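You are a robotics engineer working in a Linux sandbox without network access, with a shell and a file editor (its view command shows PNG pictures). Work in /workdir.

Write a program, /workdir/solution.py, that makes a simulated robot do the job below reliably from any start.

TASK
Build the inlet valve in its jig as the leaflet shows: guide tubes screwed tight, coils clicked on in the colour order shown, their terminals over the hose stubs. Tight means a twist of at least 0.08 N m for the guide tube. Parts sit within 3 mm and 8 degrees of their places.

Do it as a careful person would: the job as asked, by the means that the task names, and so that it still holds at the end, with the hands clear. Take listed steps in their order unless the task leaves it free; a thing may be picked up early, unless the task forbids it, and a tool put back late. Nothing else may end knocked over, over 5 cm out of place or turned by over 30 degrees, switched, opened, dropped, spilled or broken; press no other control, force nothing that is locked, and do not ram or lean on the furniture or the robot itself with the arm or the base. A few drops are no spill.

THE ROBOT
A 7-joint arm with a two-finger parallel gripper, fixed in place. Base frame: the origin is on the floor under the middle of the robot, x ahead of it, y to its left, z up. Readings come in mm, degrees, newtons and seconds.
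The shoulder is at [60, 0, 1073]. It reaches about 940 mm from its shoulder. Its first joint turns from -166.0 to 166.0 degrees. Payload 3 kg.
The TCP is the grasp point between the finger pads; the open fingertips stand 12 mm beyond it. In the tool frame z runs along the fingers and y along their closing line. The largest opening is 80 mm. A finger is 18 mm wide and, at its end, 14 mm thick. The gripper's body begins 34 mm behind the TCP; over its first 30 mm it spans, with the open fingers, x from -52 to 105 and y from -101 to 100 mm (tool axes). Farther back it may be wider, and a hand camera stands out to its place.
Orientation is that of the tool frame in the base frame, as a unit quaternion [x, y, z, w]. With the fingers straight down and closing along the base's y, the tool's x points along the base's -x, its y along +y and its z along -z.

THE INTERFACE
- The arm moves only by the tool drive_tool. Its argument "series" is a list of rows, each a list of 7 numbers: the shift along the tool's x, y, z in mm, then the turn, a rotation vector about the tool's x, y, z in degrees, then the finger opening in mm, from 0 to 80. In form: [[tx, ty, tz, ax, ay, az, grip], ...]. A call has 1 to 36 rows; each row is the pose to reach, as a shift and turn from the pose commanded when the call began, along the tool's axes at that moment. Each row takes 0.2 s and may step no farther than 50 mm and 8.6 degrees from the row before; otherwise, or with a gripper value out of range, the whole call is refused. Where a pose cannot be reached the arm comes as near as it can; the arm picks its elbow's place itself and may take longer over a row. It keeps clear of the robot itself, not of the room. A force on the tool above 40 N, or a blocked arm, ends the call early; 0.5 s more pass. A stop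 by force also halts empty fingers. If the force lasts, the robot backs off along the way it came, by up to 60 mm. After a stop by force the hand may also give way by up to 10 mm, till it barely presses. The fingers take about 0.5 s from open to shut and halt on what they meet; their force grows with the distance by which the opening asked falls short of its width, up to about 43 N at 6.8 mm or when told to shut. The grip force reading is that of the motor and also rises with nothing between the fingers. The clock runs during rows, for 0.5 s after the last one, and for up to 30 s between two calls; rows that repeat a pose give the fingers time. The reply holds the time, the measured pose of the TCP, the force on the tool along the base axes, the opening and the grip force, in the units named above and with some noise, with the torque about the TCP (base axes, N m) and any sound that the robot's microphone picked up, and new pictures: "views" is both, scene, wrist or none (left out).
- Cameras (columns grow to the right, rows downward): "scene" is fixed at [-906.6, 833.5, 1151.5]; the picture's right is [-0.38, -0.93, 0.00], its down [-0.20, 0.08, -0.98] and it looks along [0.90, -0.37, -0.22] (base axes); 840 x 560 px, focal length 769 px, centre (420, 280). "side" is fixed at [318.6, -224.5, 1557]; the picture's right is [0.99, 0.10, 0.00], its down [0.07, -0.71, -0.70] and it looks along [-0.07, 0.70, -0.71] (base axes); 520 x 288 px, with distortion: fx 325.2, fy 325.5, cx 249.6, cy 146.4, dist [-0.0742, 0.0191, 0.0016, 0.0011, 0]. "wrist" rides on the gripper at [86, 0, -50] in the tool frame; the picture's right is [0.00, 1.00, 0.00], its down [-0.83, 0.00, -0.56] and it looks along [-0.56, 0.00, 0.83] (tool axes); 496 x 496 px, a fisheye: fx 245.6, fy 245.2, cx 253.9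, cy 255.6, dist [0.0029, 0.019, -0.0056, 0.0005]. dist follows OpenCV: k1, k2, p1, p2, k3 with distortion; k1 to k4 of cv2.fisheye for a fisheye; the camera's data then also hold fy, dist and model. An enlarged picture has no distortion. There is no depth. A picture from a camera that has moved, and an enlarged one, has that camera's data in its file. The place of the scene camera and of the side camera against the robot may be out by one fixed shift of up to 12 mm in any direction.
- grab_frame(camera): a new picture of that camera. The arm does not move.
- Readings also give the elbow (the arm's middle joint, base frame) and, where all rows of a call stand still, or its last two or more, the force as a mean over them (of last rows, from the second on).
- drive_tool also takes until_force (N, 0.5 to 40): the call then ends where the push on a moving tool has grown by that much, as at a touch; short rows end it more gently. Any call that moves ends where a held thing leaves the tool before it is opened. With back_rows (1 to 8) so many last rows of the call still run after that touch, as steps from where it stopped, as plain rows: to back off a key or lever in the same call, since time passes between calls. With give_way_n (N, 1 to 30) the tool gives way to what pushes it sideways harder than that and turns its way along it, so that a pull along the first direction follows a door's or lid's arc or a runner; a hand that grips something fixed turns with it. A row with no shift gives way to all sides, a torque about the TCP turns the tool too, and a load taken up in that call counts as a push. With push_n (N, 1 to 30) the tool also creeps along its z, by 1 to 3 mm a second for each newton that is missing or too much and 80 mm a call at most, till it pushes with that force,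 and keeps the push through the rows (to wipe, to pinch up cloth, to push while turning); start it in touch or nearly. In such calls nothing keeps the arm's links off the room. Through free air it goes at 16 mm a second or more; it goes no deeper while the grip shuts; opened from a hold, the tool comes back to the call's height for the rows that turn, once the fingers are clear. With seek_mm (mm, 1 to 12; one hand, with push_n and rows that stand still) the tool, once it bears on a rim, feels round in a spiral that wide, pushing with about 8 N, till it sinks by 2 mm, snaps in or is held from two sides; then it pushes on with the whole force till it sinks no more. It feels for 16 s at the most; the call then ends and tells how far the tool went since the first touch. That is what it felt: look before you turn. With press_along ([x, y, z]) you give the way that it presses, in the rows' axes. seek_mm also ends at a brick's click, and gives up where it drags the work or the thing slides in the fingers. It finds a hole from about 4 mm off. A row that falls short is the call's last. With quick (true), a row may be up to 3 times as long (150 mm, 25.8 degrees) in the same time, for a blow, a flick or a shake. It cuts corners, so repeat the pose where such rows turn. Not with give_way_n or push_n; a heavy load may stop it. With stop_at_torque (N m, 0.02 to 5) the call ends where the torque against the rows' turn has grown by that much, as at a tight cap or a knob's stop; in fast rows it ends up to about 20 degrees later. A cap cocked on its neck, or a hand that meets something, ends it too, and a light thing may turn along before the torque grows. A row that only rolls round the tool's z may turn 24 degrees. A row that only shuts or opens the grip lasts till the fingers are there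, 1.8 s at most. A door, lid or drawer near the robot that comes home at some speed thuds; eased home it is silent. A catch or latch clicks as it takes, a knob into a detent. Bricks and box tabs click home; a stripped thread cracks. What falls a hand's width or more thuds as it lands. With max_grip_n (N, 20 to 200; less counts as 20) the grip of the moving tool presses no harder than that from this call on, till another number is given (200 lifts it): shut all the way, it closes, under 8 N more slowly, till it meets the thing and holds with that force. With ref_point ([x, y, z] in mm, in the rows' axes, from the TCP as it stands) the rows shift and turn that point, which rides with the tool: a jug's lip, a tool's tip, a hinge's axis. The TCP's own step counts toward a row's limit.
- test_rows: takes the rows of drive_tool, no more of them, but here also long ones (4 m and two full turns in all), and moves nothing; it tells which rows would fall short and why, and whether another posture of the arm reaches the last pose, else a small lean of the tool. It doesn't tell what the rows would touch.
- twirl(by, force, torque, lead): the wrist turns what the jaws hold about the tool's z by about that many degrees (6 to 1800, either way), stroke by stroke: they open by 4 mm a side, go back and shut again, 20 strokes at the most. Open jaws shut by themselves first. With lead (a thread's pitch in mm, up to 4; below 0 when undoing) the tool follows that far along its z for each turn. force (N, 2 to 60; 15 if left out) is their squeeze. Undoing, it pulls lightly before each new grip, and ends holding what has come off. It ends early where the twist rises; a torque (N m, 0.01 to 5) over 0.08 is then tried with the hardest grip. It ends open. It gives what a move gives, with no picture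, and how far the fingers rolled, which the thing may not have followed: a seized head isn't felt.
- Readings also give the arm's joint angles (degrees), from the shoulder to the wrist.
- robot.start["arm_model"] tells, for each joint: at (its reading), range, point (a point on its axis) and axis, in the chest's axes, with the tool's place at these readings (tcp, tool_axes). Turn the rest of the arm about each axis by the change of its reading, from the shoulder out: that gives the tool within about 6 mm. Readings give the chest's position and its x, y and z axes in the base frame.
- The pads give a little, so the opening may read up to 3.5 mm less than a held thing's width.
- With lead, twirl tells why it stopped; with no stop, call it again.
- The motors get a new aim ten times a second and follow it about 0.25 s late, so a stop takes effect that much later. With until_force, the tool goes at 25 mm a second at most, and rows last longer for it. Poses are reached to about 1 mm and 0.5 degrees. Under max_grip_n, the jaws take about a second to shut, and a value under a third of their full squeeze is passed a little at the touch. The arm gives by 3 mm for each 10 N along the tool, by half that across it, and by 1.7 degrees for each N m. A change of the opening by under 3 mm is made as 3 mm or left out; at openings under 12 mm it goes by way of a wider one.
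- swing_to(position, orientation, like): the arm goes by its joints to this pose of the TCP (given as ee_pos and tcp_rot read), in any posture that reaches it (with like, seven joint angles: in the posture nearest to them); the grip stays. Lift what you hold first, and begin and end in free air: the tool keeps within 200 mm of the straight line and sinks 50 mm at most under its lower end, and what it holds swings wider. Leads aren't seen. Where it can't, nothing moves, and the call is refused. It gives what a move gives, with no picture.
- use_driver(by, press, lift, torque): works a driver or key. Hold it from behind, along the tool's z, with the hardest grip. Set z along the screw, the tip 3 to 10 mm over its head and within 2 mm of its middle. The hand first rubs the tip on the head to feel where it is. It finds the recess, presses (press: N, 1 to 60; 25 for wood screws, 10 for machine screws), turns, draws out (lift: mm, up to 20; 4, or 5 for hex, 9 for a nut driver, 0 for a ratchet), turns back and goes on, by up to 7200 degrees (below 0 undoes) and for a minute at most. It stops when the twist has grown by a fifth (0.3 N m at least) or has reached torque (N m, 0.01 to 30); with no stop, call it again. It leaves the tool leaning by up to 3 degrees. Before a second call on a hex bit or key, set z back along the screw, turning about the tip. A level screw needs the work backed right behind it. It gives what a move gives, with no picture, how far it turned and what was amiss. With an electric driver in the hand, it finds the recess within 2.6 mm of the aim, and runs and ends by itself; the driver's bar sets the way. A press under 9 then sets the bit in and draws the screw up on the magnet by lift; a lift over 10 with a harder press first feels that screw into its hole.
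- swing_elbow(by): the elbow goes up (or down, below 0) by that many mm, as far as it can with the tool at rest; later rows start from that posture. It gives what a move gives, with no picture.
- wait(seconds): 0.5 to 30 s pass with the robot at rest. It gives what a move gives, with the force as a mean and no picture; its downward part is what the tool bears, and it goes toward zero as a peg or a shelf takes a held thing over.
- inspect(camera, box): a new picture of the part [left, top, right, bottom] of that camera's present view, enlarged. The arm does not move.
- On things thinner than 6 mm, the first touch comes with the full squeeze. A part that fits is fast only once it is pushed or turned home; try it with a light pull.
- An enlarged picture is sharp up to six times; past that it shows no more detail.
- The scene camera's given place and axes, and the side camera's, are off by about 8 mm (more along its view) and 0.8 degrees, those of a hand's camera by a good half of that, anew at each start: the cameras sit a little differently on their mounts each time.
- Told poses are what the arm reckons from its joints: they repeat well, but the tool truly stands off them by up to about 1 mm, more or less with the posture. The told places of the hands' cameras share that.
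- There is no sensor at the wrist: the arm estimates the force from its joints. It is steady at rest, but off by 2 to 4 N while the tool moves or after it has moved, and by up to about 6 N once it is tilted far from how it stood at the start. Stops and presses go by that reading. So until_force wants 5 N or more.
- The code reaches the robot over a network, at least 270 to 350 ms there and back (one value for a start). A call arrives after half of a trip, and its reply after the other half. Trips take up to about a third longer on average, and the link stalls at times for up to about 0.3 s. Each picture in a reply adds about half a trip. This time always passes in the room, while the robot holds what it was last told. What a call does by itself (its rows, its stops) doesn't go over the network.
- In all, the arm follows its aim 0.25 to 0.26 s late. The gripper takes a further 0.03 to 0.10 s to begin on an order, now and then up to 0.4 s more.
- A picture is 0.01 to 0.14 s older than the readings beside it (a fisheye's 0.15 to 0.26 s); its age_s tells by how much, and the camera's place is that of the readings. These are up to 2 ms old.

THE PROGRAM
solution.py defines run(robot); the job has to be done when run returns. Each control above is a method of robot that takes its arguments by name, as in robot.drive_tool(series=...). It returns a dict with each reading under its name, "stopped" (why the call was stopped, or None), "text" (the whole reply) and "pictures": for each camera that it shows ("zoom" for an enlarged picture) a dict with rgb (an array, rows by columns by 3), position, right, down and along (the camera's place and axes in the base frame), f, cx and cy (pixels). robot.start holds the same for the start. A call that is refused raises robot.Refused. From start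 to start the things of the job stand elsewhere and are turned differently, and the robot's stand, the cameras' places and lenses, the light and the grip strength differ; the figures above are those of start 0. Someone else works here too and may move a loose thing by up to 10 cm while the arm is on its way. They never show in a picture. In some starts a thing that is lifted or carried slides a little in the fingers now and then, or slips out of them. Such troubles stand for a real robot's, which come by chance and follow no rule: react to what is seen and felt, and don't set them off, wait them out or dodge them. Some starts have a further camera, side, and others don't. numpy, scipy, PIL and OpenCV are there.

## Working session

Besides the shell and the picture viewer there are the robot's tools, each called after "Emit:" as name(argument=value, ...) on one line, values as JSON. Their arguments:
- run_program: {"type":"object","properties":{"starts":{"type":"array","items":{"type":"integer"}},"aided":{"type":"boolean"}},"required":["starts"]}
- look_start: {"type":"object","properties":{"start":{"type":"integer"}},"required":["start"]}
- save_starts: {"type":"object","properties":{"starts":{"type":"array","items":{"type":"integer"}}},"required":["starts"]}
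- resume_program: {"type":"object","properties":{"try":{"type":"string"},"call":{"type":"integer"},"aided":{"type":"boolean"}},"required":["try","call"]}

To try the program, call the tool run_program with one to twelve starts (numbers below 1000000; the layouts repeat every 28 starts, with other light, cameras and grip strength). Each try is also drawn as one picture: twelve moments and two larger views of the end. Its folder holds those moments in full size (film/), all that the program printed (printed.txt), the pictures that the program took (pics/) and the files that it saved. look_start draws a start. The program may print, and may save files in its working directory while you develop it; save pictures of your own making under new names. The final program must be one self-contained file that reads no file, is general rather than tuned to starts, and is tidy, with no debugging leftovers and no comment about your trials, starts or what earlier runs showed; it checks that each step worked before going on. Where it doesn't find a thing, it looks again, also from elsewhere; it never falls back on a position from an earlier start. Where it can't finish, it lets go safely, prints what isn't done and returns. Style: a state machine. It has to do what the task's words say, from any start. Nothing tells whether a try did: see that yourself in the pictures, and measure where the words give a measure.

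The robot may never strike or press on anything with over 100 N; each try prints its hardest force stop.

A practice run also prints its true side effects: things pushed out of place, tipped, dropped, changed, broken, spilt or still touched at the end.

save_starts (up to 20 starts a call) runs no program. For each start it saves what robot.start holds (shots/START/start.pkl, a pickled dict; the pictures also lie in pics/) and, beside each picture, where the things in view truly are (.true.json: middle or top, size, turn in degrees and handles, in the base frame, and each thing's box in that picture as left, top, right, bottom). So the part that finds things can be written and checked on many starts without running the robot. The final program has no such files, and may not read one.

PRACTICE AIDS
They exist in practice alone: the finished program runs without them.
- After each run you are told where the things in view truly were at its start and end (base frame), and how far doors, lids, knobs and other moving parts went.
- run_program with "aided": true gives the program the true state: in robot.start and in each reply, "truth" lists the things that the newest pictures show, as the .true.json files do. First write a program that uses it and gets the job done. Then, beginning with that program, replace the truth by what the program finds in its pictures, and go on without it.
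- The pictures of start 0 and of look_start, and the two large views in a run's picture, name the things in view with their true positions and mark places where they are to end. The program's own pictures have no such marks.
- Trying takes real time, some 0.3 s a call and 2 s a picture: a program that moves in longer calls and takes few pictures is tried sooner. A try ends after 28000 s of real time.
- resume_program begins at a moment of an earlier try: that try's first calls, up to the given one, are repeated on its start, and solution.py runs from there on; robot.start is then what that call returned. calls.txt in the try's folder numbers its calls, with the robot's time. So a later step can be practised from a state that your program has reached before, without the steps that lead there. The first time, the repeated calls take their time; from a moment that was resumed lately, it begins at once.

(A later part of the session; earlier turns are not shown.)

```bash
cd /workdir; cat src/i_parts.py src/j_plan.py
```

```text
# ---------------------------------------------------------------------------------------------------------------------
# The kinds of parts and the ways to hold them
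# ---------------------------------------------------------------------------------------------------------------------

FINGER_MARGIN, HAND_MARGIN, ARM_MARGIN = 1.2, 6.0, 15.0
SPARE_OPENINGS = (14.0, 6.0)


@dataclass
class Face:
    """Where the pads can press on a part: the closing line, the width along it and points midway between the pads."""
    closing: np.ndarray
    width: float
    points: np.ndarray


@dataclass
class Grips:
    """Tool poses in a part's frame, each with the part's width between the pads and a cost."""
    tools: np.ndarray
    widths: np.ndarray
    costs: np.ndarray

    def __getitem__(self, index):
        return Grips(self.tools[index], self.widths[index], self.costs[index])

    def __len__(self):
        return len(self.costs)

    @staticmethod
    def joined(groups):
        return Grips(*(np.concatenate(column) for column in zip(*((g.tools, g.widths, g.costs) for g in groups))))

    def turned(self, step):
        """These grips all round the part's axis."""
        return Grips.joined([Grips(spin(yaw) @ self.tools, self.widths, self.costs) for yaw in range(0, 360, step)])


def side(radius, low, high):
    return Face(Y, 2 * radius, grid([0], [0], np.arange(low, high + 0.1)))


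def face_grips(face, solids, middle):
    """The grips on a face that give the pads a long contact and keep the hand off the rest of the part."""
    base = aligning(Y, face.closing)
    flat = face.points @ base
    low, high, step = flat.min(0) - 14, flat.max(0) + 14, 2.3 if face.width < 30 else 3.5
    places = grid(np.arange(low[0], high[0], step), [flat[0, 1]], np.arange(low[2], high[2], step)) @ base.T
    groups = []
    for lean in range(0, 360, 6):
        rotation = base @ turn(Y * lean)
        local = ((face.points - places[:, None]) @ rotation)[..., ::2] - [0, (FINGER_TIP + PAD_TOP) / 2]
        on_pad = (np.abs(local) < [PAD_HALF - 0.5, (FINGER_TIP - PAD_TOP) / 2 - 0.5]).all(-1)
        weights = on_pad[..., None] / np.maximum(on_pad.sum(1), 1)[:, None, None]
        centre = (local * weights).sum(1)
        length = np.sqrt(12 * ((local - centre[:, None]) ** 2 * weights).sum((1, 2)))
        costs = (0.2 * np.maximum(14 - length, 0) + 0.08 * np.linalg.norm(centre, axis=1)
                 + 0.02 * np.linalg.norm(places - middle, axis=1))
        tools = np.tile(pose(rotation), (len(places), 1, 1))
        tools[:, :3, 3] = places
        groups.append(Grips(tools, np.full(len(places), face.width), costs)[length >= 5.5])
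    grips = Grips.joined(groups)
    grips = grips[tool_clearance(solids, grips.tools, finger_points(face.width + 4)) > 1.5]
    return grips[tool_clearance(solids, grips.tools, PALM_POINTS) > 4]


@dataclass(eq=False)
class Kind:
    """period: its symmetry about z, 0 if round; rests: tilts on a flat top, with the flips needed to stand it up."""
    name: str
    shape: Shape
    solids: list
    period: int
    rests: list
    faces: list
    top_face: Face
    top_height: float
    slack: float

    def __post_init__(self):
        self.rests = [(flips, self.resting(turn(tilt))) for flips, tilt in self.rests]
        self.spheres = with_radius(self.shape.corners[::4])

    def resting(self, rotation):
        return pose(rotation, -Z * (self.shape.corners @ rotation.T)[:, 2].min())

    @cached_property
    def grips(self):
        grips = Grips.joined([face_grips(face, self.solids, self.shape.middle) for face in self.faces])
        if not self.period:
            return grips.turned(15)
        return Grips.joined([grips, Grips(grips.tools @ spin(180), grips.widths, grips.costs)])

    @cached_property
    def top_grips(self):
        """The grips from straight above by which the part is put into the valve."""
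        tool = pose(turn(Z * (heading(self.top_face.closing) - 90)) @ DOWN, Z * self.top_height)
        return Grips(tool[None], np.array([self.top_face.width]), np.zeros(1)).turned(180 if self.period else 15)

    def levelled(self, frame):
        """The same pose, with a round part turned about its axis so that its y is level."""
        level = np.cross(Z, frame[:3, 2])
        if self.period or np.linalg.norm(level) < 0.02:
            return frame
        return frame @ spin(heading(level @ frame[:3, :3]) - 90)

    def nearest_rest(self, frame):
        """The flips and the frame of the rest nearest to a pose, and the angle between the two."""
        ups = [self.levelled(frame)[2, :3], (frame @ spin(self.period))[2, :3]]
        offs = [min(angle(up, rest[2, :3]) for up in ups) for _, rest in self.rests]
        return *self.rests[int(np.argmin(offs))], min(offs)

    def flips(self, frame):
        """How many flips the part needs; one that leans counts as a little worse than its nearest rest."""
        flips, _, off = self.nearest_rest(frame)
        return flips + 0.5 * (off > 4)

    def release(self, rest, frame, slack):
        """A rest, tilted by some degrees toward a pose: let go like this, the part drops into the rest."""
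        up, now = rest[2, :3], self.levelled(frame)[2, :3]
        return self.resting(rest[:3, :3] @ turn(unit(np.cross(now, up)) * min(slack, angle(up, now))))

    @cached_property
    def orientations(self):
        """Rotations that cover every way in which the part can lie."""
        spins = [turn(Z * yaw) for yaw in (range(0, self.period, 12) if self.period else [0])]
        return np.array([aligning(Z, axis) @ about for axis in sphere_points(280) for about in spins])


def patch(xs, ys, zs):
    return grid(*(np.arange(low, high + 0.1, 1.5) for low, high in (xs, ys, zs)))


TAB = Face(Y, 4.0, patch((-6, 6), (0, 0), (14, 26)))
CUP, PIN, STEM = side(7.45, 4, 19), side(5, 1, 27), side(7.3, 20, 52)
YOKE = Face(X, 33.0, patch((0, 0), (-8.25, 8.25), (2, 29)))
COIL_ENDS = patch((-13.5, 13.5), (-13.5, 13.5), (15.5, 15.5))
ENDS = Face(Z, 31.0, COIL_ENDS[np.linalg.norm(COIL_ENDS[:, :2], axis=1) > 8])

STRAINERS = Kind("strainer", STRAINER, [drum(10, 0, 13.5), box((-7, 7), (-2, 2), (13.5, 26.6))], 180,
                 [(0, 0 * Y), (1, 90 * Y), (1, -90 * X)], [TAB, side(10, 0, 13), Face(X, 20.0, side(10, 0, 13).points)], TAB, 27.5, 15)
DIAPHRAGMS = Kind("diaphragm", DIAPHRAGM, [drum(12, 0, 3.5), drum(7.45, 3.5, 19)], 0,
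                  [(0, 0 * Y), (1, 106.4 * Y), (2, 180 * Y)], [CUP], CUP, 23.5, 32)
PLUNGERS = Kind("plunger", PLUNGER, [drum(5, 0, 28)], 0, [(0, 0 * Y), (1, 90 * Y)], [PIN], PIN, 24.0, 0)
TUBES = Kind("guide tube", TUBE, [drum(12, 0, 7.7), drum(15.3, 7.7, 19.5), drum(7.3, 19.5, 54.4)], 0,
             [(0, 0 * Y), (1, 102.5 * Y)], [STEM], STEM, 42.0, 6)
COILS = Kind("coil", COIL, [box((-15.25, 15.25), (-15.25, 15.25), (0, 31)), box((-16.5, 16.5), (-9, 9), (1, 30)),
                            box((-10, 10), (-20.5, -15), (16.5, 29.2)), box((-5.5, 5.5), (-29.6, -20), (19.6, 26.3))],
             360, [(0, 0 * Y), (1, -90 * X), (2, 90 * Y), (2, -90 * Y), (2, 180 * Y)], [YOKE, ENDS], YOKE, 29.0, 15)


@dataclass(eq=False)
class Part:
    kind: Kind
    frame: np.ndarray
    colour: str = None
    fitted: bool = False

    @property
    def middle(self):
        return carry(self.frame, self.kind.shape.middle)

    @property
    def solids(self):
        return [solid.placed(self.frame) for solid in self.kind.solids]


# ---------------------------------------------------------------------------------------------------------------------
# Planning
# ---------------------------------------------------------------------------------------------------------------------

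APPROACH, LIFT = 45.0, 50.0
FAR = 3000.0
FLOORS = [box((-FAR, FAR), (-FAR, FAR), (-200, -BOARD_THICKNESS)), box((-350, 350), (-130, 130), (-100, 0))]
RACK, JIG = box((-306, -154), (-13.5, 13.5), (-9, 8)), box((-113.5, 113.5), (-33.5, 33.5), (-9, 8))
BODY_SOLIDS = [drum(15, 0, INLET_RIM, INLET_X), box((-75, 75), (-10, 10), (0, 23)),
               *(drum(16, 0, SEAT_RIM, x) for x in SEAT_XS),
               *(box((x - 6.5, x + 6.5), (-42.5, 0), (0, 19)) for x in SEAT_XS)]
LEAFLET_SOLID = box((-215, 215), (-25, 302), (-40, 5))


@dataclass
class Station:
    """A tool pose with the posture that reaches it and the finger opening to have there."""
    tool: np.ndarray
    posture: np.ndarray
    opening: float = OPEN


class Room:
    """What is known of the workplace."""

    def __init__(self, board):
        self.board = self.body = board
        self.leaflet = None
        self.parts = []

    def solids(self, without=None):
        solids = [solid.placed(self.board) for solid in (*FLOORS, RACK, JIG)]
        solids += [solid.placed(self.body) for solid in BODY_SOLIDS]
        solids += [solid for part in self.parts if part is not without for solid in part.solids]
        if self.leaflet is None:
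            return solids + [box((-400, 300), (260, 500), (0, 260)).placed(self.board),
                             box((-400, 300), (170, 500), (0, 130)).placed(self.board)]
        return solids + [LEAFLET_SOLID.placed(self.leaflet)]

    def floor(self, point):
        """The height of the board or the table under a point."""
        on_board = (np.abs(carry(inverse(self.board), point)[..., :2]) < BOARD_HALF).all(-1)
        return self.board[2, 3] - BOARD_THICKNESS * ~on_board


def backed(tools, distance):
    return tools @ shift(z=-distance)


def raised(tools, height):
    return shift(z=height) @ tools


def lowest(tools, spheres):
    """The height of the lowest of some spheres that ride with each tool pose."""
    return (tools[:, 2, :3] @ spheres[:, :3].T - spheres[:, 3]).min(1) + tools[:, 2, 3]


def tightness(margin):
    return np.where(margin < 0, np.inf, 2.0 * np.exp(-np.maximum(margin, 0) / 3))


class Planner:
    """Chooses grips, places and ways that keep the hand and the arm clear."""

    def __init__(self, hand, room):
        self.hand, self.room, self.kinematics = hand, room, hand.kinematics
        self.shunned = []

    def margins(self, tools, openings, without=None):
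        """By how much the fingers and the hand are clear at each pose."""
        solids = self.room.solids(without)
        margins = (tool_clearance(solids, tools, HAND_POINTS) - HAND_MARGIN) / 3
        openings = np.broadcast_to(openings, len(tools))
        for opening in np.unique(openings):
            same = (openings == opening) & (margins >= 0)
            if same.any():
                fingers = tool_clearance(solids, tools[same], finger_points(opening)) - FINGER_MARGIN
                margins[same] = np.minimum(margins[same], fingers)
        return margins

    def reach(self, tools, near=None):
        """The best posture for each pose and its cost, infinite if there is none."""
        postures, costs = self.kinematics.solutions(tools)
        clear = arm_clearance(self.kinematics, self.room.solids(), postures.reshape(-1, 7)).reshape(costs.shape)
        travel = np.abs(postures - (self.hand.posture if near is None else near)).max(2)
        folded = np.maximum(postures[..., 3] - 135, 0) / 15 * (0.3 + np.abs(np.sin(np.radians(postures[..., 4]))))
        costs = np.where(clear > ARM_MARGIN, 0.4 * costs + travel / 250 + np.exp(-clear / 20) + folded, np.inf)
        for posture in self.shunned:
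            costs[(np.abs(postures - posture) < [12, 20, 30, 8, 30, 25, 40]).all(2)] = np.inf
        rows, best = np.arange(len(tools)), costs.argmin(1)
        return postures[rows, best], costs[rows, best]

    def workable(self, tools, widths, without, near=None):
        """Cost, posture and finger opening for working at each pose, coming and going by straight moves."""
        costs, openings = np.full(len(tools), np.inf), np.zeros(len(tools))
        for k, spare in enumerate(SPARE_OPENINGS):
            margins = self.margins(tools, widths + spare, without)
            for way in (backed(tools, APPROACH / 3), backed(tools, APPROACH * 2 / 3), backed(tools, APPROACH),
                        raised(tools, LIFT / 2), raised(tools, LIFT)):
                free = margins >= 0
                margins[free] = np.minimum(margins[free], self.margins(way[free], widths[free] + spare, without) + 1)
            cost = tightness(margins) + 0.8 * k
            openings, costs = np.where(cost < costs, widths + spare, openings), np.minimum(cost, costs)
        postures, free = np.zeros((len(tools), 7)), np.isfinite(costs)
        if free.any():
            postures[free], effort = self.reach(tools[free], near)
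            for way in (backed(tools[free], APPROACH), raised(tools[free], LIFT)):
                there, arrived = self.kinematics.converge(way, postures[free], 8, relax=False)
                effort = np.where(arrived, effort + 0.2 * self.kinematics.strain(there)[0], np.inf)
            costs[free] += effort
        return costs, postures, openings

    def cheapest(self, tools, widths, costs, without, wanted, near=None, batch=120, batches=25):
        """Works through poses by rising cost till enough are workable; gives their indices, costs and stations."""
        found = []
        order = np.argsort(costs)[:np.isfinite(costs).sum()]
        for start in range(0, min(len(order), batch * batches), batch):
            index = order[start:start + batch]
            extra, postures, openings = self.workable(tools[index], widths[index], without, near)
            found += [(k, costs[k] + cost, Station(tools[k], posture, opening))
                      for k, cost, posture, opening in zip(index, extra, postures, openings) if np.isfinite(cost)]
            if sum(cost < costs[index[-1]] + 2.5 for _, cost, _ in found) >= wanted:
                break
        return sorted(found, key=lambda entry: entry[1])

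    def top_grasp(self, part):
        """The station from which a standing part can be taken straight from above, or None."""
        grips = part.kind.top_grips
        found = self.cheapest(part.frame @ grips.tools, grips.widths, grips.costs, part, 1)
        return found[0][2] if found else None

    def free_spots(self, part):
        """Places on the board with room for a part, and their costs."""
        spots = carry(self.room.board, grid(np.arange(-320, 321, 40), [-108, -80, 70, 104], [0]))
        others = self.room.solids(part)[len(FLOORS):]
        room = np.min([solid.distance(spots + Z * rise) for solid in others for rise in (4, 30)], axis=0)
        out = np.linalg.norm((spots - self.kinematics.shoulder)[:, :2], axis=1)
        costs = (np.exp((35 - room) / 15) + np.linalg.norm(spots - part.middle, axis=1) / 500
                 + np.linalg.norm(spots - self.room.board[:3, 3], axis=1) / 700)
        keep = (room > 30) & (out > 350) & (out < 720)
        return spots[keep], costs[keep]

    def put_down(self, part, held, width, rest, near=None):
        """The cheapest station at which a part, held at the given pose in the tool's frame, comes to a rest."""
        spots, spot_costs = self.free_spots(part)
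        centred = shift(*-carry(rest, part.kind.shape.middle)[:2]) @ rest @ inverse(held)
        tools = np.array([shift(*spot) @ spin(yaw) @ centred for spot in spots for yaw in range(0, 360, 20)])
        lean = np.einsum("ij,ij->i", tools[:, :2, 2], unit((tools[:, :3, 3] - self.kinematics.shoulder)[:, :2]))
        costs = np.repeat(spot_costs, 18) + 0.5 * (1 - lean)
        costs[self.margins_on_floors(tools) < 0] = np.inf
        found = self.cheapest(tools, np.full(len(tools), width), costs, part, 4, near, batches=6)
        return found[0][1:] if found else (np.inf, None)

    def margins_on_floors(self, tools):
        return tool_clearance(self.room.solids()[:len(FLOORS)], tools, HAND_CORNERS) - HAND_MARGIN

    def restaging(self, part, rest):
        """The grasp, and its width, by which a part can be taken up and set down in a given rest, or None."""
        grips = part.kind.grips
        picks, puts = part.kind.levelled(part.frame) @ grips.tools, rest @ grips.tools
        keep = (picks[:, 2, 2] < -0.2) & (puts[:, 2, 2] < -0.2)
        grips, picks, puts = grips[keep], picks[keep], puts[keep]
        pads = with_radius(grid([-PAD_HALF, PAD_HALF], [-14, 14], [FINGER_TIP]))
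        above = lowest(puts, HAND_CORNERS) - HAND_MARGIN
        costs = (grips.costs + tightness(lowest(puts, pads) - FINGER_MARGIN) + 3 * np.abs(puts[:, 2, 1])
                 + tightness((above + BOARD_THICKNESS) / 6) + tightness(self.margins_on_floors(picks) / 3)
                 + 0.5 * (2 + picks[:, 2, 2] + puts[:, 2, 2]))
        costs[tool_clearance(self.room.solids()[:len(FLOORS)], picks, pads) < FINGER_MARGIN] = np.inf
        plans, tried = [], []
        for k, cost, station in self.cheapest(picks, grips.widths, costs, part, 12):
            if len(plans) >= 3 or len(tried) >= 12:
                break
            if all(gap(station.tool, other)[1] > 5 or gap(station.tool, other)[0] > 6 for other in tried):
                tried.append(station.tool)
                extra, target = self.put_down(part, inverse(grips.tools[k]), grips.widths[k], rest, station.posture)
                if target:
                    plans.append((cost + extra, station, grips.widths[k]))
        return min(plans, key=lambda plan: plan[0])[1:] if plans else None

    def viewpoints(self, point, distance, without=None):
        """Tool poses from which the hand camera has a free sight of a point, with postures, costs and directions."""
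        out = heading(point - self.kinematics.shoulder)
        choices = grid([distance, 1.3 * distance], np.arange(-180, 180, 30), [8, 22, 36, 50])
        tools = np.array([self.hand.aimed(point, far, out + yaw, pitch) for far, yaw, pitch in choices])
        sights = unit((tools @ self.hand.camera)[:, :3, 3] - point)
        lines = point + sights[:, None] * np.arange(20, distance, 10)[:, None]
        free_sight = clearance(self.room.solids(without)[len(FLOORS):], lines, np.zeros(lines.shape[1]))
        postures, costs = self.reach(tools)
        costs += 0.6 * (choices[:, 0] > distance) + np.clip(20 - free_sight, 0, None) / 8 + (choices[:, 2] / 70) ** 2
        costs[self.margins(tools, self.hand.grip) < 5] = np.inf
        return tools, postures, costs, sights

    def swing_is_clear(self, start, end, spheres, without):
        postures = np.linspace(start, end, int(np.abs(end - start).max() / 2.5) + 3)
        tools = self.kinematics.forward(postures)[2]
        solids = self.room.solids(without)
        margins = np.minimum(tool_clearance(solids, tools, spheres), arm_clearance(self.kinematics, solids, postures))
        way = tools[:, :3, 3]
        from_ends = np.linalg.norm(way[:, None] - way[[0, -1]], axis=2)
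        needed = np.minimum((margins[[0, -1]] - 2 + 0.15 * from_ends).min(1), 25)
        stray = np.linalg.norm(np.cross(way - way[0], unit(way[-1] - way[0])), axis=1).max()
        return (margins >= needed).all() and stray < 150 and way[:, 2].min() > way[[0, -1], 2].min() - 35

    def routes(self, goal, spheres, without):
        """Clear ways to a station as lists of stations, the most direct first."""
        here = Station(self.hand.tool, self.hand.posture)

        def near(station, tool):
            postures, arrived = self.kinematics.converge(tool[None], station.posture[None])
            return Station(tool, postures[0]) if arrived[0] else None

        def between(height):
            posture = (here.posture + goal.posture) / 2
            tool = self.kinematics.forward(posture)[2][0]
            tool = pose(aligning(tool[:3, 2], -Z) @ tool[:3, :3], (here.tool[:3, 3] + goal.tool[:3, 3]) / 2)
            tool[2, 3] = self.room.board[2, 3] + height
            return near(Station(tool, posture), tool)

        def over(station, height):
            inward = unit((self.kinematics.shoulder - station.tool[:3, 3]) * [1, 1, 0])
            return near(station, moved(station.tool, (Z + 0.3 * inward) * height))

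        def candidates():
            yield [goal]
            for height in (60, 130):
                up, down = over(here, height), over(goal, height)
                middle = between(100 + height)
                yield from ([up, goal], [down, goal], [middle, goal], [up, down, goal], [up, middle, down, goal])

        for route in candidates():
            if all(route) and all(self.swing_is_clear(a.posture, b.posture, spheres, without)
                                  for a, b in zip([here] + route, route)):
                yield route

    def travel(self, tool, posture, carried=None, held=None):
        """Takes the hand to a pose, with a part that it may hold at the pose held in the tool's frame."""
        spheres = hand_points(self.hand.opening)
        if carried:
            spheres = np.concatenate([spheres, with_radius(carry(held, carried.kind.spheres[:, :3]))])
        goal = Station(tool, self.kinematics.converge(tool[None], posture[None], 12, relax=False)[0][0])
        for _ in range(2):
            for route in self.routes(goal, spheres, carried):
                before = self.hand.reply
                if all(self.hand.swing(station.tool, station.posture) and not self.hand.stopped for station in route):
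                    return
                if self.hand.reply is not before:
                    break
            else:
                break
        self.shunned.append(goal.posture)
        raise NoWay("the arm finds no clear way")
```

```bash
cd /workdir; cat src/k_sight.py src/l_eyes.py exp/common.py exp/e9.py exp/e7.py tools/dev.py
```

```text
# ---------------------------------------------------------------------------------------------------------------------
# Recognising a part
# ---------------------------------------------------------------------------------------------------------------------

CUBE_TURNS = [shift(z=15.5) @ pose(rotation) @ shift(z=-15.5) for rotation in Rotation.create_group("O").as_matrix()]


def best_fit(kind, frames, views):
    """Fits each starting pose, and gives the one that the pictures support best, with that support."""
    fits = [fit(kind.shape, frame, views, (2.2, 1.2, 0.7)) for frame in frames]
    return max(((frame, support(kind.shape, frame, views)) for frame in fits), key=lambda found: found[1])


def resting_guesses(kind, views, room, point, span, count):
    """The likeliest poses in which the part rests flat within span mm of a point."""
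    around = point + grid([-span, 0, span], [-span, 0, span], [0])
    rotations, middles = [], []
    for floor in np.unique(room.floor(around)):
        for _, rest in kind.rests:
            plain = not kind.period and abs(rest[2, 2]) > 0.99
            for yaw in [0] if plain else range(0, 360, 10):
                rotations.append(turn(Z * yaw) @ rest[:3, :3])
                middles.append([*point[:2], floor + carry(rest, kind.shape.middle)[2]])
    rotations, middles = np.array(rotations), np.array(middles)
    steps = np.arange(-span, span + 0.1, 1.5)
    offsets = grid(steps, steps, [0])
    scores = scan(kind.shape, rotations, middles, offsets, views, 1.0)
    return best_poses(kind.shape, rotations, middles, offsets, scores, count)


def leaning_guesses(kind, views, point, count):
    """The likeliest poses, at any tilt, with the part's middle close to a point."""
    rotations = kind.orientations
    middles, steps = np.tile(point, (len(rotations), 1)), np.arange(-7.5, 7.6, 2.5)
    offsets = grid(steps, steps, steps)
    scores = scan(kind.shape, rotations, middles, offsets, views, 1.5)
    return best_poses(kind.shape, rotations, middles, offsets, scores, count)


def settled(kind, frame, views, room):
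    """A pose that is nearly one of the part's rests, made exactly so."""
    frame = kind.levelled(frame)
    _, rest, off = kind.nearest_rest(frame)
    middle = carry(frame, kind.shape.middle)
    if off > 6 or abs(middle[2] - room.floor(middle) - carry(rest, kind.shape.middle)[2]) > 2.0:
        return frame
    up = min((rest[2, :3], rest[2, :3] @ turn(Z * kind.period)), key=lambda v: angle(v, frame[2, :3]))
    level = nudged(frame, np.r_[0, 0, 0, rotvec(aligning(frame[:3, :3] @ up, Z))], middle)
    level = fit(kind.shape, level, views, (0.8, 0.5), LEVEL)
    return level if support(kind.shape, level, views) > support(kind.shape, frame, views) - 0.06 else frame


def recognise(kind, views, room, point, span, prior=None):
    """The pose of a part near a point, and its support."""
    guesses = resting_guesses(kind, views, room, point, span, 4) + ([] if prior is None else [prior])
    frame, score = best_fit(kind, guesses, views)
    if score < 0.6 or kind.nearest_rest(frame)[2] > 4:
        centre = carry(frame, kind.shape.middle) if score > 0.4 else point
        frame, score = best_fit(kind, [frame] + leaning_guesses(kind, views, centre, 5), views)
    if kind is COILS:
        turns = sorted((frame @ about for about in CUBE_TURNS), key=lambda f: -support(COIL, f, views, 0.6))
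        frame, score = best_fit(kind, [frame] + turns[:3], views)
    return settled(kind, frame, views, room), score


# ---------------------------------------------------------------------------------------------------------------------
# Looking about
# ---------------------------------------------------------------------------------------------------------------------

CALIBRATION_SIGHTS = ((0, 55, 260), (0, 34, 200), (0, 2, 220), (-80, 34, 210), (80, 34, 210), (170, 30, 220))
PANEL = np.array([157.0, 70.0, 0.0])


class Eyes:
    """Takes the hand camera to places and looks."""

    def __init__(self, hand, room, planner):
        self.hand, self.room, self.planner = hand, room, planner

    def look(self, point, radius, without=None):
        """A picture of a place, knowing what may hide things in it."""
        view = self.hand.look(point, radius)
        view.blockers += [(part.kind.shape, part.frame) for part in self.room.parts
                          if part is not without and view.inside(view.project(part.middle), -150)]
        view.blockers += [(BODY, self.room.body), (SLAB, self.room.board)]
        return view

    def go_to_sight(self, point, distance, yaw, pitch):
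        """Points the camera at a place from about the given side; tells whether it got there."""
        out = heading(self.room.board[:3, 1])
        changes = grid([0, 20, -20, 40, -40], [0, 10, -10])
        tools = np.array([self.hand.aimed(point, distance, out + yaw + a, pitch + b) for a, b in changes])
        postures, costs = self.planner.reach(tools)
        costs += np.abs(changes).sum(1) / 10 + tightness(self.planner.margins(tools, OPEN) - 8)
        for k in np.argsort(costs)[:min(3, np.isfinite(costs).sum())]:
            with suppress(NoWay):
                self.planner.travel(tools[k], postures[k])
                return True
        return False

    def views(self, point, radius, distance, count, without=None, shun=()):
        """Pictures of a place from directions well apart, and away from those of the shunned views."""
        tools, postures, costs, sights = self.planner.viewpoints(point, distance, without)
        views = []
        while len(views) < count:
            total = costs + np.abs(postures - self.hand.posture).max(1) / 200
            for others, apart, weight in ((views, 38, 0.25), (shun, 30, 0.1)):
                for view in others:
                    total += weight * np.maximum(apart - np.degrees(np.arccos(sights @ unit(view.eye - point) - 1e-6)), 0)
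            k = total.argmin()
            if np.isinf(total[k]):
                break
            costs[k] = np.inf
            with suppress(NoWay):
                self.planner.travel(tools[k], postures[k])
                views.append(self.look(point, radius, without))
        return views

    def find_body(self, yaw, pitch):
        """Finds the board's edges and the valve body from above; tells whether the body showed."""
        room = self.room
        if not self.go_to_sight(room.board[:3, 3], 400, yaw, pitch):
            return False
        board = settle_board(room.board, self.hand.look(room.board[:3, 3], 520))
        board, score = locate_body(board, [self.hand.look(carry(board, BODY.middle), 130)], 14)
        if score > 0.4:
            room.board = room.body = board
        return score > 0.4

    def find_leaflet(self, yaw):
        """Finds the leaflet's pose; gives the picture in which it showed, or None."""
        board = self.room.board
        if not self.go_to_sight(carry(board, [0, 260, 130]), 430, yaw, 52):
            return None
        view = self.hand.look(carry(board, [0, 250, 110]), 420)
        leaflet = fit(LEAFLET, search_leaflet(board, [view]), [view], (14, 10, 6, 4, 2))
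        if support(LEAFLET, leaflet, [view], 1.5) < 0.55:
            return None
        self.room.leaflet = leaflet
        return view

    def calibrate(self):
        """Finds how the hand camera sits, from sights of the valve body; tells whether they agree."""
        hand, room = self.hand, self.room
        views, frames = [], []
        for yaw, pitch, distance in CALIBRATION_SIGHTS:
            if self.go_to_sight(carry(room.body, BODY.middle), distance, yaw, pitch):
                view = hand.look(carry(room.body, BODY.middle), 115)
                frame, score = locate_body(room.body, [view], 24 if yaw else 14)
                if score > 0.4:
                    views.append(view)
                    frames.append(frame)
        if len(views) < 4:
            return False
        rows = np.concatenate([np.c_[np.eye(3), -view.frame[:3, :3]] for view in views])
        solution = np.linalg.lstsq(rows, np.concatenate([frame[:3, 3] for frame in frames]), rcond=None)[0]
        correction = hand.correction @ shift(*solution[3:])
        for view in views:
            view.frame = view.told @ correction
        body = pose(frames[1][:3, :3], solution[:3])
        body, hand.correction = calibrate(BODY, body, views, correction, (3, 2, 1.2, 0.8, 0.5))
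        room.board = room.body = body
        return min(support(BODY, body, [view]) for view in views) > 0.35



import pickle,time
np.set_printoptions(precision=2,suppress=True,linewidth=170)
LOG=[]
def rec(h,v,tag,**k):
    LOG.append(dict(tag=tag,T=h.tool,rgb=cv2.imencode('.png',v.rgb)[1],told=v.told,f=v.focal[0],c=v.centre,opening=h.opening,**k)); return v
def go(h,T):
    qs,c=h.kinematics.solutions([T]); c=c[0]+np.abs(qs[0]-h.posture).max(1)/200
    ok=np.isfinite(c.min()) and h.swing(T,qs[0][c.argmin()])
    if not ok: print('NO WAY',T[:3,3])
    return ok
def setup(h):
    robot=h.robot; K=h.kinematics
    look=lambda P,r,tag: rec(h,h.look(P,r),tag)
    pics=[View(p) for p in robot.start['pictures'].values()]
    B,sc=search_board(pics,K.shoulder); out=heading(B[:3,1])
    go(h,h.aimed(B[:3,3],400,out,12)); v=look(B[:3,3],520,'board')
    B=settle_board(B,v); out=heading(B[:3,1])
    v=look(carry(B,BODY.middle),125,'cal'); B,s=locate_body(B,[v],12)
    views=[v]; fr=[B]
    for yaw,pitch,d in ((0,55,270),(0,34,220),(0,2,230),(75,30,230),(160,28,230)):
        if go(h,h.aimed(carry(B,BODY.middle),d,out+yaw,pitch)):
            v=look(carry(B,BODY.middle),115,'cal'); f,s=locate_body(B,[v],20 if yaw else 12); views.append(v); fr.append(f)
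    A=np.concatenate([np.c_[np.eye(3),-v.told[:3,:3]] for v in views]); x=np.linalg.lstsq(A,np.concatenate([f[:3,3] for f in fr]),rcond=None)[0]
    h.correction=shift(*x[3:]); B=pose(fr[2][:3,:3],x[:3])
    for v in views: v.frame=v.told@h.correction
    B,h.correction=calibrate(BODY,B,views,h.correction,(3,2,1.2,.8,.5))
    print('cal',x[3:],h.correction[:3,3],rotvec(h.correction[:3,:3]),'B',B[:3,3]-h.bias,heading(B[:3,0]),'bias',h.bias,np.array([support(BODY,B,[v]) for v in views]))
    return B
def show(h,tag):
    r=h.reply; print(f"{tag}: t={r['t']:.1f} pos={h.tool[:3,3]} F={h.force} T={r.get('torque')} open={h.opening} gf={r.get('grip_force')} stop={h.stopped} snd={r.get('sound')}")

KINDS={'strainer':STRAINERS,'diaphragm':DIAPHRAGMS,'plunger':PLUNGERS,'tube':TUBES,'coil':COILS}
TAG=['x']; _look=Hand.look
def look(self,point,radius):
    v=_look(self,point,radius); rec(self,v,TAG[0],point=np.array(point)); return v
Hand.look=look
def run(robot):
    h=Hand(robot); th=robot.start['truth']
    if isinstance(th,dict): th=[t for v in th.values() for t in (v['things'] if isinstance(v,dict) else v)]
    th=list({(t['name'],tuple(t['centre'])):t for t in th}.values())
    B,sc=search_board([View(p) for p in robot.start['pictures'].values()],h.kinematics.shoulder)
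    room=Room(B); P=Planner(h,room); E=Eyes(h,room,P)
    try:
        TAG[0]='body'; a=E.find_body(0,12)
        TAG[0]='leaf'; v=E.find_leaflet(0)
        TAG[0]='cal'; c=E.calibrate()
        v.frame=v.told@h.correction; room.leaflet=fit(LEAFLET,search_leaflet(room.board,[v]),[v],(14,10,6,4,2))
        print('ok',a,c,room.board[:3,3]-h.bias,heading(room.board[:3,0]),h.correction[:3,3],rotvec(h.correction[:3,:3]),'leaf',(inverse(room.board)@room.leaflet)[:3,3])
        TAG[0]='panel'
        if E.go_to_sight(carry(room.leaflet,PANEL),330,0,50): h.look(carry(room.leaflet,PANEL),70)
        for i,x in enumerate((-344,-172,0,172,344)):
            for y in (-92,102)[::1-2*(i%2)]:
                TAG[0]=f'tile {x} {y}'; vs=E.views(carry(room.board,[x,y,0]),150,340,2)
                if len(vs)<2: print('few',x,y)
        for i,t in sorted(enumerate(th),key=lambda e:carry(inverse(room.board),e[1]['centre'])[0],reverse=True):
            for n,k in KINDS.items():
                if n in t['name']:
                    TAG[0]=f'part {i}'; E.views(np.array(t['centre'],float),k.shape.radius+25,190,2)
        print('shunned',np.array(P.shunned))
    finally:
        pickle.dump(dict(log=LOG,B=room.board,L=room.leaflet,correction=h.correction,bias=h.bias,truth=th),open('log.pkl','wb'))

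KINDS={'strainer':STRAINERS,'diaphragm':DIAPHRAGMS,'plunger':PLUNGERS,'tube':TUBES,'coil':COILS}
class Exp:
    def __init__(s,robot,state=None):
        s.robot=robot; s.h=h=Hand(robot)
    def init(s):
        h=s.h; th=s.robot.start['truth']
        if isinstance(th,dict): th=[t for v in th.values() for t in (v['things'] if isinstance(v,dict) else v)]
        B=setup(h); s.room=Room(B); s.P=Planner(h,s.room); out=heading(B[:3,1])
        go(h,h.aimed(carry(B,[0,260,130]),430,out,52)); v=h.look(carry(B,[0,250,110]),420)
        L=search_leaflet(B,[v]); s.room.leaflet=fit(LEAFLET,L,[v],(14,10,6,4,2))
        for t in {(t['name'],tuple(t['centre'])):t for t in th}.values():
            for n,k in KINDS.items():
                if n in t['name']:
                    F=shift(*t['centre'])@spin(t['yaw'])@shift(*-k.shape.middle); p=Part(k,F,t['name'].split()[0]); p.tilt=t['tilt']; s.room.parts.append(p)
    def some(s,k): return sorted([p for p in s.room.parts if p.kind is k and not p.fitted],key=lambda p:np.linalg.norm(p.middle-s.room.board[:3,3]))
    def look(s,point,r,tag,without=None):
        v=rec(s.h,s.h.look(point,r),tag); v.blockers+=[(BODY,s.room.body)]; return v
    def locate(s,p):
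        h=s.h; tools,qs,costs,dirs=s.P.viewpoints(p.middle,p); views=[]
        for n in range(2):
            k=np.argmin(costs+np.abs(qs-h.posture).max(1)/150); s.P.travel(tools[k],qs[k]); views.append(s.look(p.middle,p.kind.shape.radius+25,'loc'))
            costs=costs+np.clip(40-np.degrees(np.arccos(np.clip(dirs@dirs[k],-1,1))),0,None)/4
        t=time.time(); p.frame,sc=recognise(p.kind,views,s.room,p.middle,8)
        print('located',p.kind.name,carry(inverse(s.room.board),p.middle),'tilt',round(angle(p.frame[:3,2],Z),1),'z0',round(p.frame[2,3]-s.room.board[2,3],2),'sup',round(sc,2),round(time.time()-t,1),'s')
    def grasp(s,p,st,w,force=20):
        h=s.h; h.set_grip(st.opening); s.P.travel(backed(st.tool,APPROACH),st.posture)
        v=s.look(p.middle,p.kind.shape.radius+12,'pre'); F=fit(p.kind.shape,p.frame,[v],(1.5,.8,.5),SLIDING); print('pre',F[:3,3]-p.frame[:3,3],round(support(p.kind.shape,F,[v]),2))
        h.glide(backed(st.tool,5),5,until_force=10); h.glide(st.tool,2,until_force=6); show(h,'at grasp')
        h.set_grip(0,max_grip_n=force); show(h,'closed'); v=s.look(p.middle,p.kind.shape.radius+8,'held')
        held=inverse(h.tool)@p.frame; print('held',held[:3,3]); held[1,3]-=carry(held,[0,0,15.5])[1]
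        h.glide(raised(h.aim,LIFT)); s.inhand(p,held); return held
    def inhand(s,p,held):
        h=s.h; v=s.look(carry(h.tool@held,p.kind.shape.middle),p.kind.shape.radius+8,'hand'); F=fit(p.kind.shape,h.tool@held,[v],(1.5,.8,.5)); G=inverse(h.tool)@F
        print('inhand',carry(G,p.kind.shape.middle)-carry(held,p.kind.shape.middle),rotvec(G[:3,:3]@held[:3,:3].T),round(support(p.kind.shape,F,[v]),2),h.opening)
    def restage(s,p):
        h=s.h; k=p.kind
        for fl,rest in k.rests:
            for slack in (0,k.slack):
                R=k.release(rest,p.frame,slack); plan=s.P.restaging(p,R)
                if plan: break
            if plan: break
        st,w=plan; print('restage to',fl,slack,'lean',angle(st.tool[:3,2],-Z),st.posture); p.frame=k.levelled(p.frame)
        held=s.grasp(p,st,w)
        while True:
            c,tg=s.P.put_down(p,held,w,R); print('put lean',angle(tg.tool[:3,2],-Z),tg.posture)
            try: s.P.travel(raised(tg.tool,LIFT),tg.posture,p,held); break
            except NoWay: print('no way')
        s.inhand(p,held)
        h.glide(raised(tg.tool,4),5,until_force=10); show(h,'near'); h.glide(raised(tg.tool,-.7),1,until_force=5); show(h,f'down {h.tool[2,3]-tg.tool[2,3]:.1f}')
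        p.frame=h.tool@held; h.set_grip(tg.opening); s.look(p.middle,40,'let'); h.glide(backed(h.aim,APPROACH),8,until_force=10); show(h,'back')
    def stand(s,p):
        for _ in range(5):
            s.locate(p)
            if p.kind.flips(p.frame)==0:
                st=s.P.top_grasp(p)
                if st: return st
            s.restage(p)
    def insert(s,p,x,z,entry,zs,push,force=20):
        h=s.h; st=s.stand(p); w=p.kind.top_face.width; held=s.grasp(p,st,w,force)
        yaws=range(0,360,p.kind.period or 15)
        tools=np.array([s.room.body@shift(x,0,z)@spin(y)@inverse(held) for y in yaws]); qs,c=s.P.reach(tools); m=s.P.margins(tools,w+3,p); k=np.argmin(c+tightness(m+1)); T=tools[k]; print('margin',m[k])
        s.P.travel(raised(T,entry+20),qs[k],p,held); s.inhand(p,held)
        h.glide(raised(T,entry+3),5,rest=2); show(h,'above')
        for dz in zs:
            h.glide(raised(T,dz),2,rest=2,until_force=push); show(h,f'z={dz} is {h.tool[2,3]-T[2,3]:.2f}')
            if h.stopped or h.force[2]>push: break
        s.look(h.tool[:3,3]-20*Z,40,'in'); p.frame=h.tool@held; p.fitted=True
        return T
    def leave(s,p):
        h=s.h; h.set_grip(p.kind.top_face.width+(3 if p.kind is COILS else 8)); show(h,'open'); h.aim=h.tool; h.glide(raised(h.aim,60)); s.look(p.middle,45,'done')
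    def save(s): pickle.dump(dict(log=LOG,B=s.room.board,correction=s.h.correction,bias=s.h.bias),open('log.pkl','wb'))
def show(h,tag):
    r=h.reply; ex={k:v for k,v in r.items() if k not in ('t','ee_pos','tcp_rot','ft_force','mean force','torque','opening','grip_force','joint angles','elbow','chest position','chest axes','text','pictures','stopped','truth') and not k.startswith('joints allow')}
    print(f"{tag}: t={r['t']:.1f} F={h.force} T={r.get('torque')} open={h.opening} gf={r.get('grip_force')} stop={h.stopped} {ex}")
def run(robot):
    s=Exp(robot); s.init(); h=s.h
    try:
        p=s.some(STRAINERS)[0]; s.insert(p,INLET_X,33.8,14,(1,-2),33); s.leave(p)
        p=s.some(DIAPHRAGMS)[0]; s.insert(p,-25,23,12,(1,-2),33); s.leave(p)
        p=s.some(PLUNGERS)[0]; s.insert(p,-25,34,10,(1,-1,-3),10); s.leave(p)
        p=s.some(TUBES)[0]; s.insert(p,-25,26.3,38,(20,10,8,6,5,4,3,2,1,0,-1,-2),8)
        z0=h.tool[2,3]
        for _ in range(3):
            h.read(robot.twirl(by=360,force=15,torque=0.1,lead=1.5)); print(h.reply['text']); print('dz',h.tool[2,3]-z0)
        s.leave(p)
        p=s.some(COILS)[0]; s.insert(p,-25,46,36,(20,10,6,4,3,2,1,0,-1,-2,-3,-4,-5,-6,-7,-8),33,60); s.leave(p)
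    finally: s.save()
import sys,glob,pickle,json,time
def load(upto='z'):
    g={'__name__':'sol'}
    import types; m=types.ModuleType('sol'); sys.modules['sol']=m; g=m.__dict__
    for f in sorted(glob.glob('/workdir/src/*.py')):
        if f.split('/')[-1][0]<=upto: exec(compile(open(f).read(),f,'exec'),g)
    return g
import numpy as np
np.set_printoptions(precision=2,suppress=True,linewidth=170)
def truth(i):
    th={}
    for f in glob.glob(f'/workdir/shots/{i%28}/pics/*.true.json'):
        for t in json.load(open(f))['things']: th[(t['name'],tuple(t['centre']))]=t
    return list(th.values())
def start(i): return pickle.load(open(f'/workdir/shots/{i}/start.pkl','rb'))
def montage(ims,cols,size,out='/workdir/tmp/a.png',labels=None):
    from PIL import Image, ImageDraw
    h=int(size*max(im.shape[0]/im.shape[1] for im in ims))
    rows=(len(ims)+cols-1)//cols; M=Image.new('RGB',(cols*size,rows*h))
    for j,a in enumerate(ims):
        im=Image.fromarray(a); s=size/im.size[0]; im=im.resize((size,int(im.size[1]*s)),Image.LANCZOS)
        if labels: ImageDraw.Draw(im).text((3,3),str(labels[j]),fill='yellow')
        M.paste(im,((j%cols)*size,(j//cols)*h))
    M.save(out)
def overlay(view,items,up=2,gam=0.7):
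    import cv2; g=sys.modules['sol']
    im=cv2.resize((255*(view.rgb/255.)**gam).astype(np.uint8),None,fx=up,fy=up,interpolation=cv2.INTER_CUBIC)
    for k,(shape,frame) in enumerate(items):
        p,t,w=g.visible_edges(shape,frame,view)
        for u in view.project(g.carry(frame,p)): cv2.circle(im,tuple(int(v) for v in np.round((u*up-0.5)*16)),int(16*max(1,up*.7)),[(255,0,255),(0,255,255),(255,255,0)][k%3],-1,cv2.LINE_AA,4)
    return im
def mkview(e,corr):
    import cv2; g=sys.modules['sol']
    v=g.View(dict(rgb=cv2.imdecode(e['rgb'],1),right=e['told'][:3,0],down=e['told'][:3,1],along=e['told'][:3,2],position=e['told'][:3,3],f=e['f'],cx=e['c'][0],cy=e['c'][1]),corr)
    v.blockers=[(g.finger_blockers(e['opening']),e['T'])]; return v
class FakeRobot:
    class Refused(Exception): pass
    def __init__(s,i): s.start=start(i)
def true_board(i):
    g=sys.modules['sol']; th=truth(i)
    b=[t for t in th if t['name']=='inlet valve board']
    if b: return g.shift(b[0]['centre'][0],b[0]['centre'][1],754)@g.spin(b[0]['yaw'])
    b=[t for t in th if t['name']=='inlet valve body'][0]
    return g.shift(b['centre'][0],b['centre'][1],754)@g.spin(b['yaw'])@g.shift(0,9)
```

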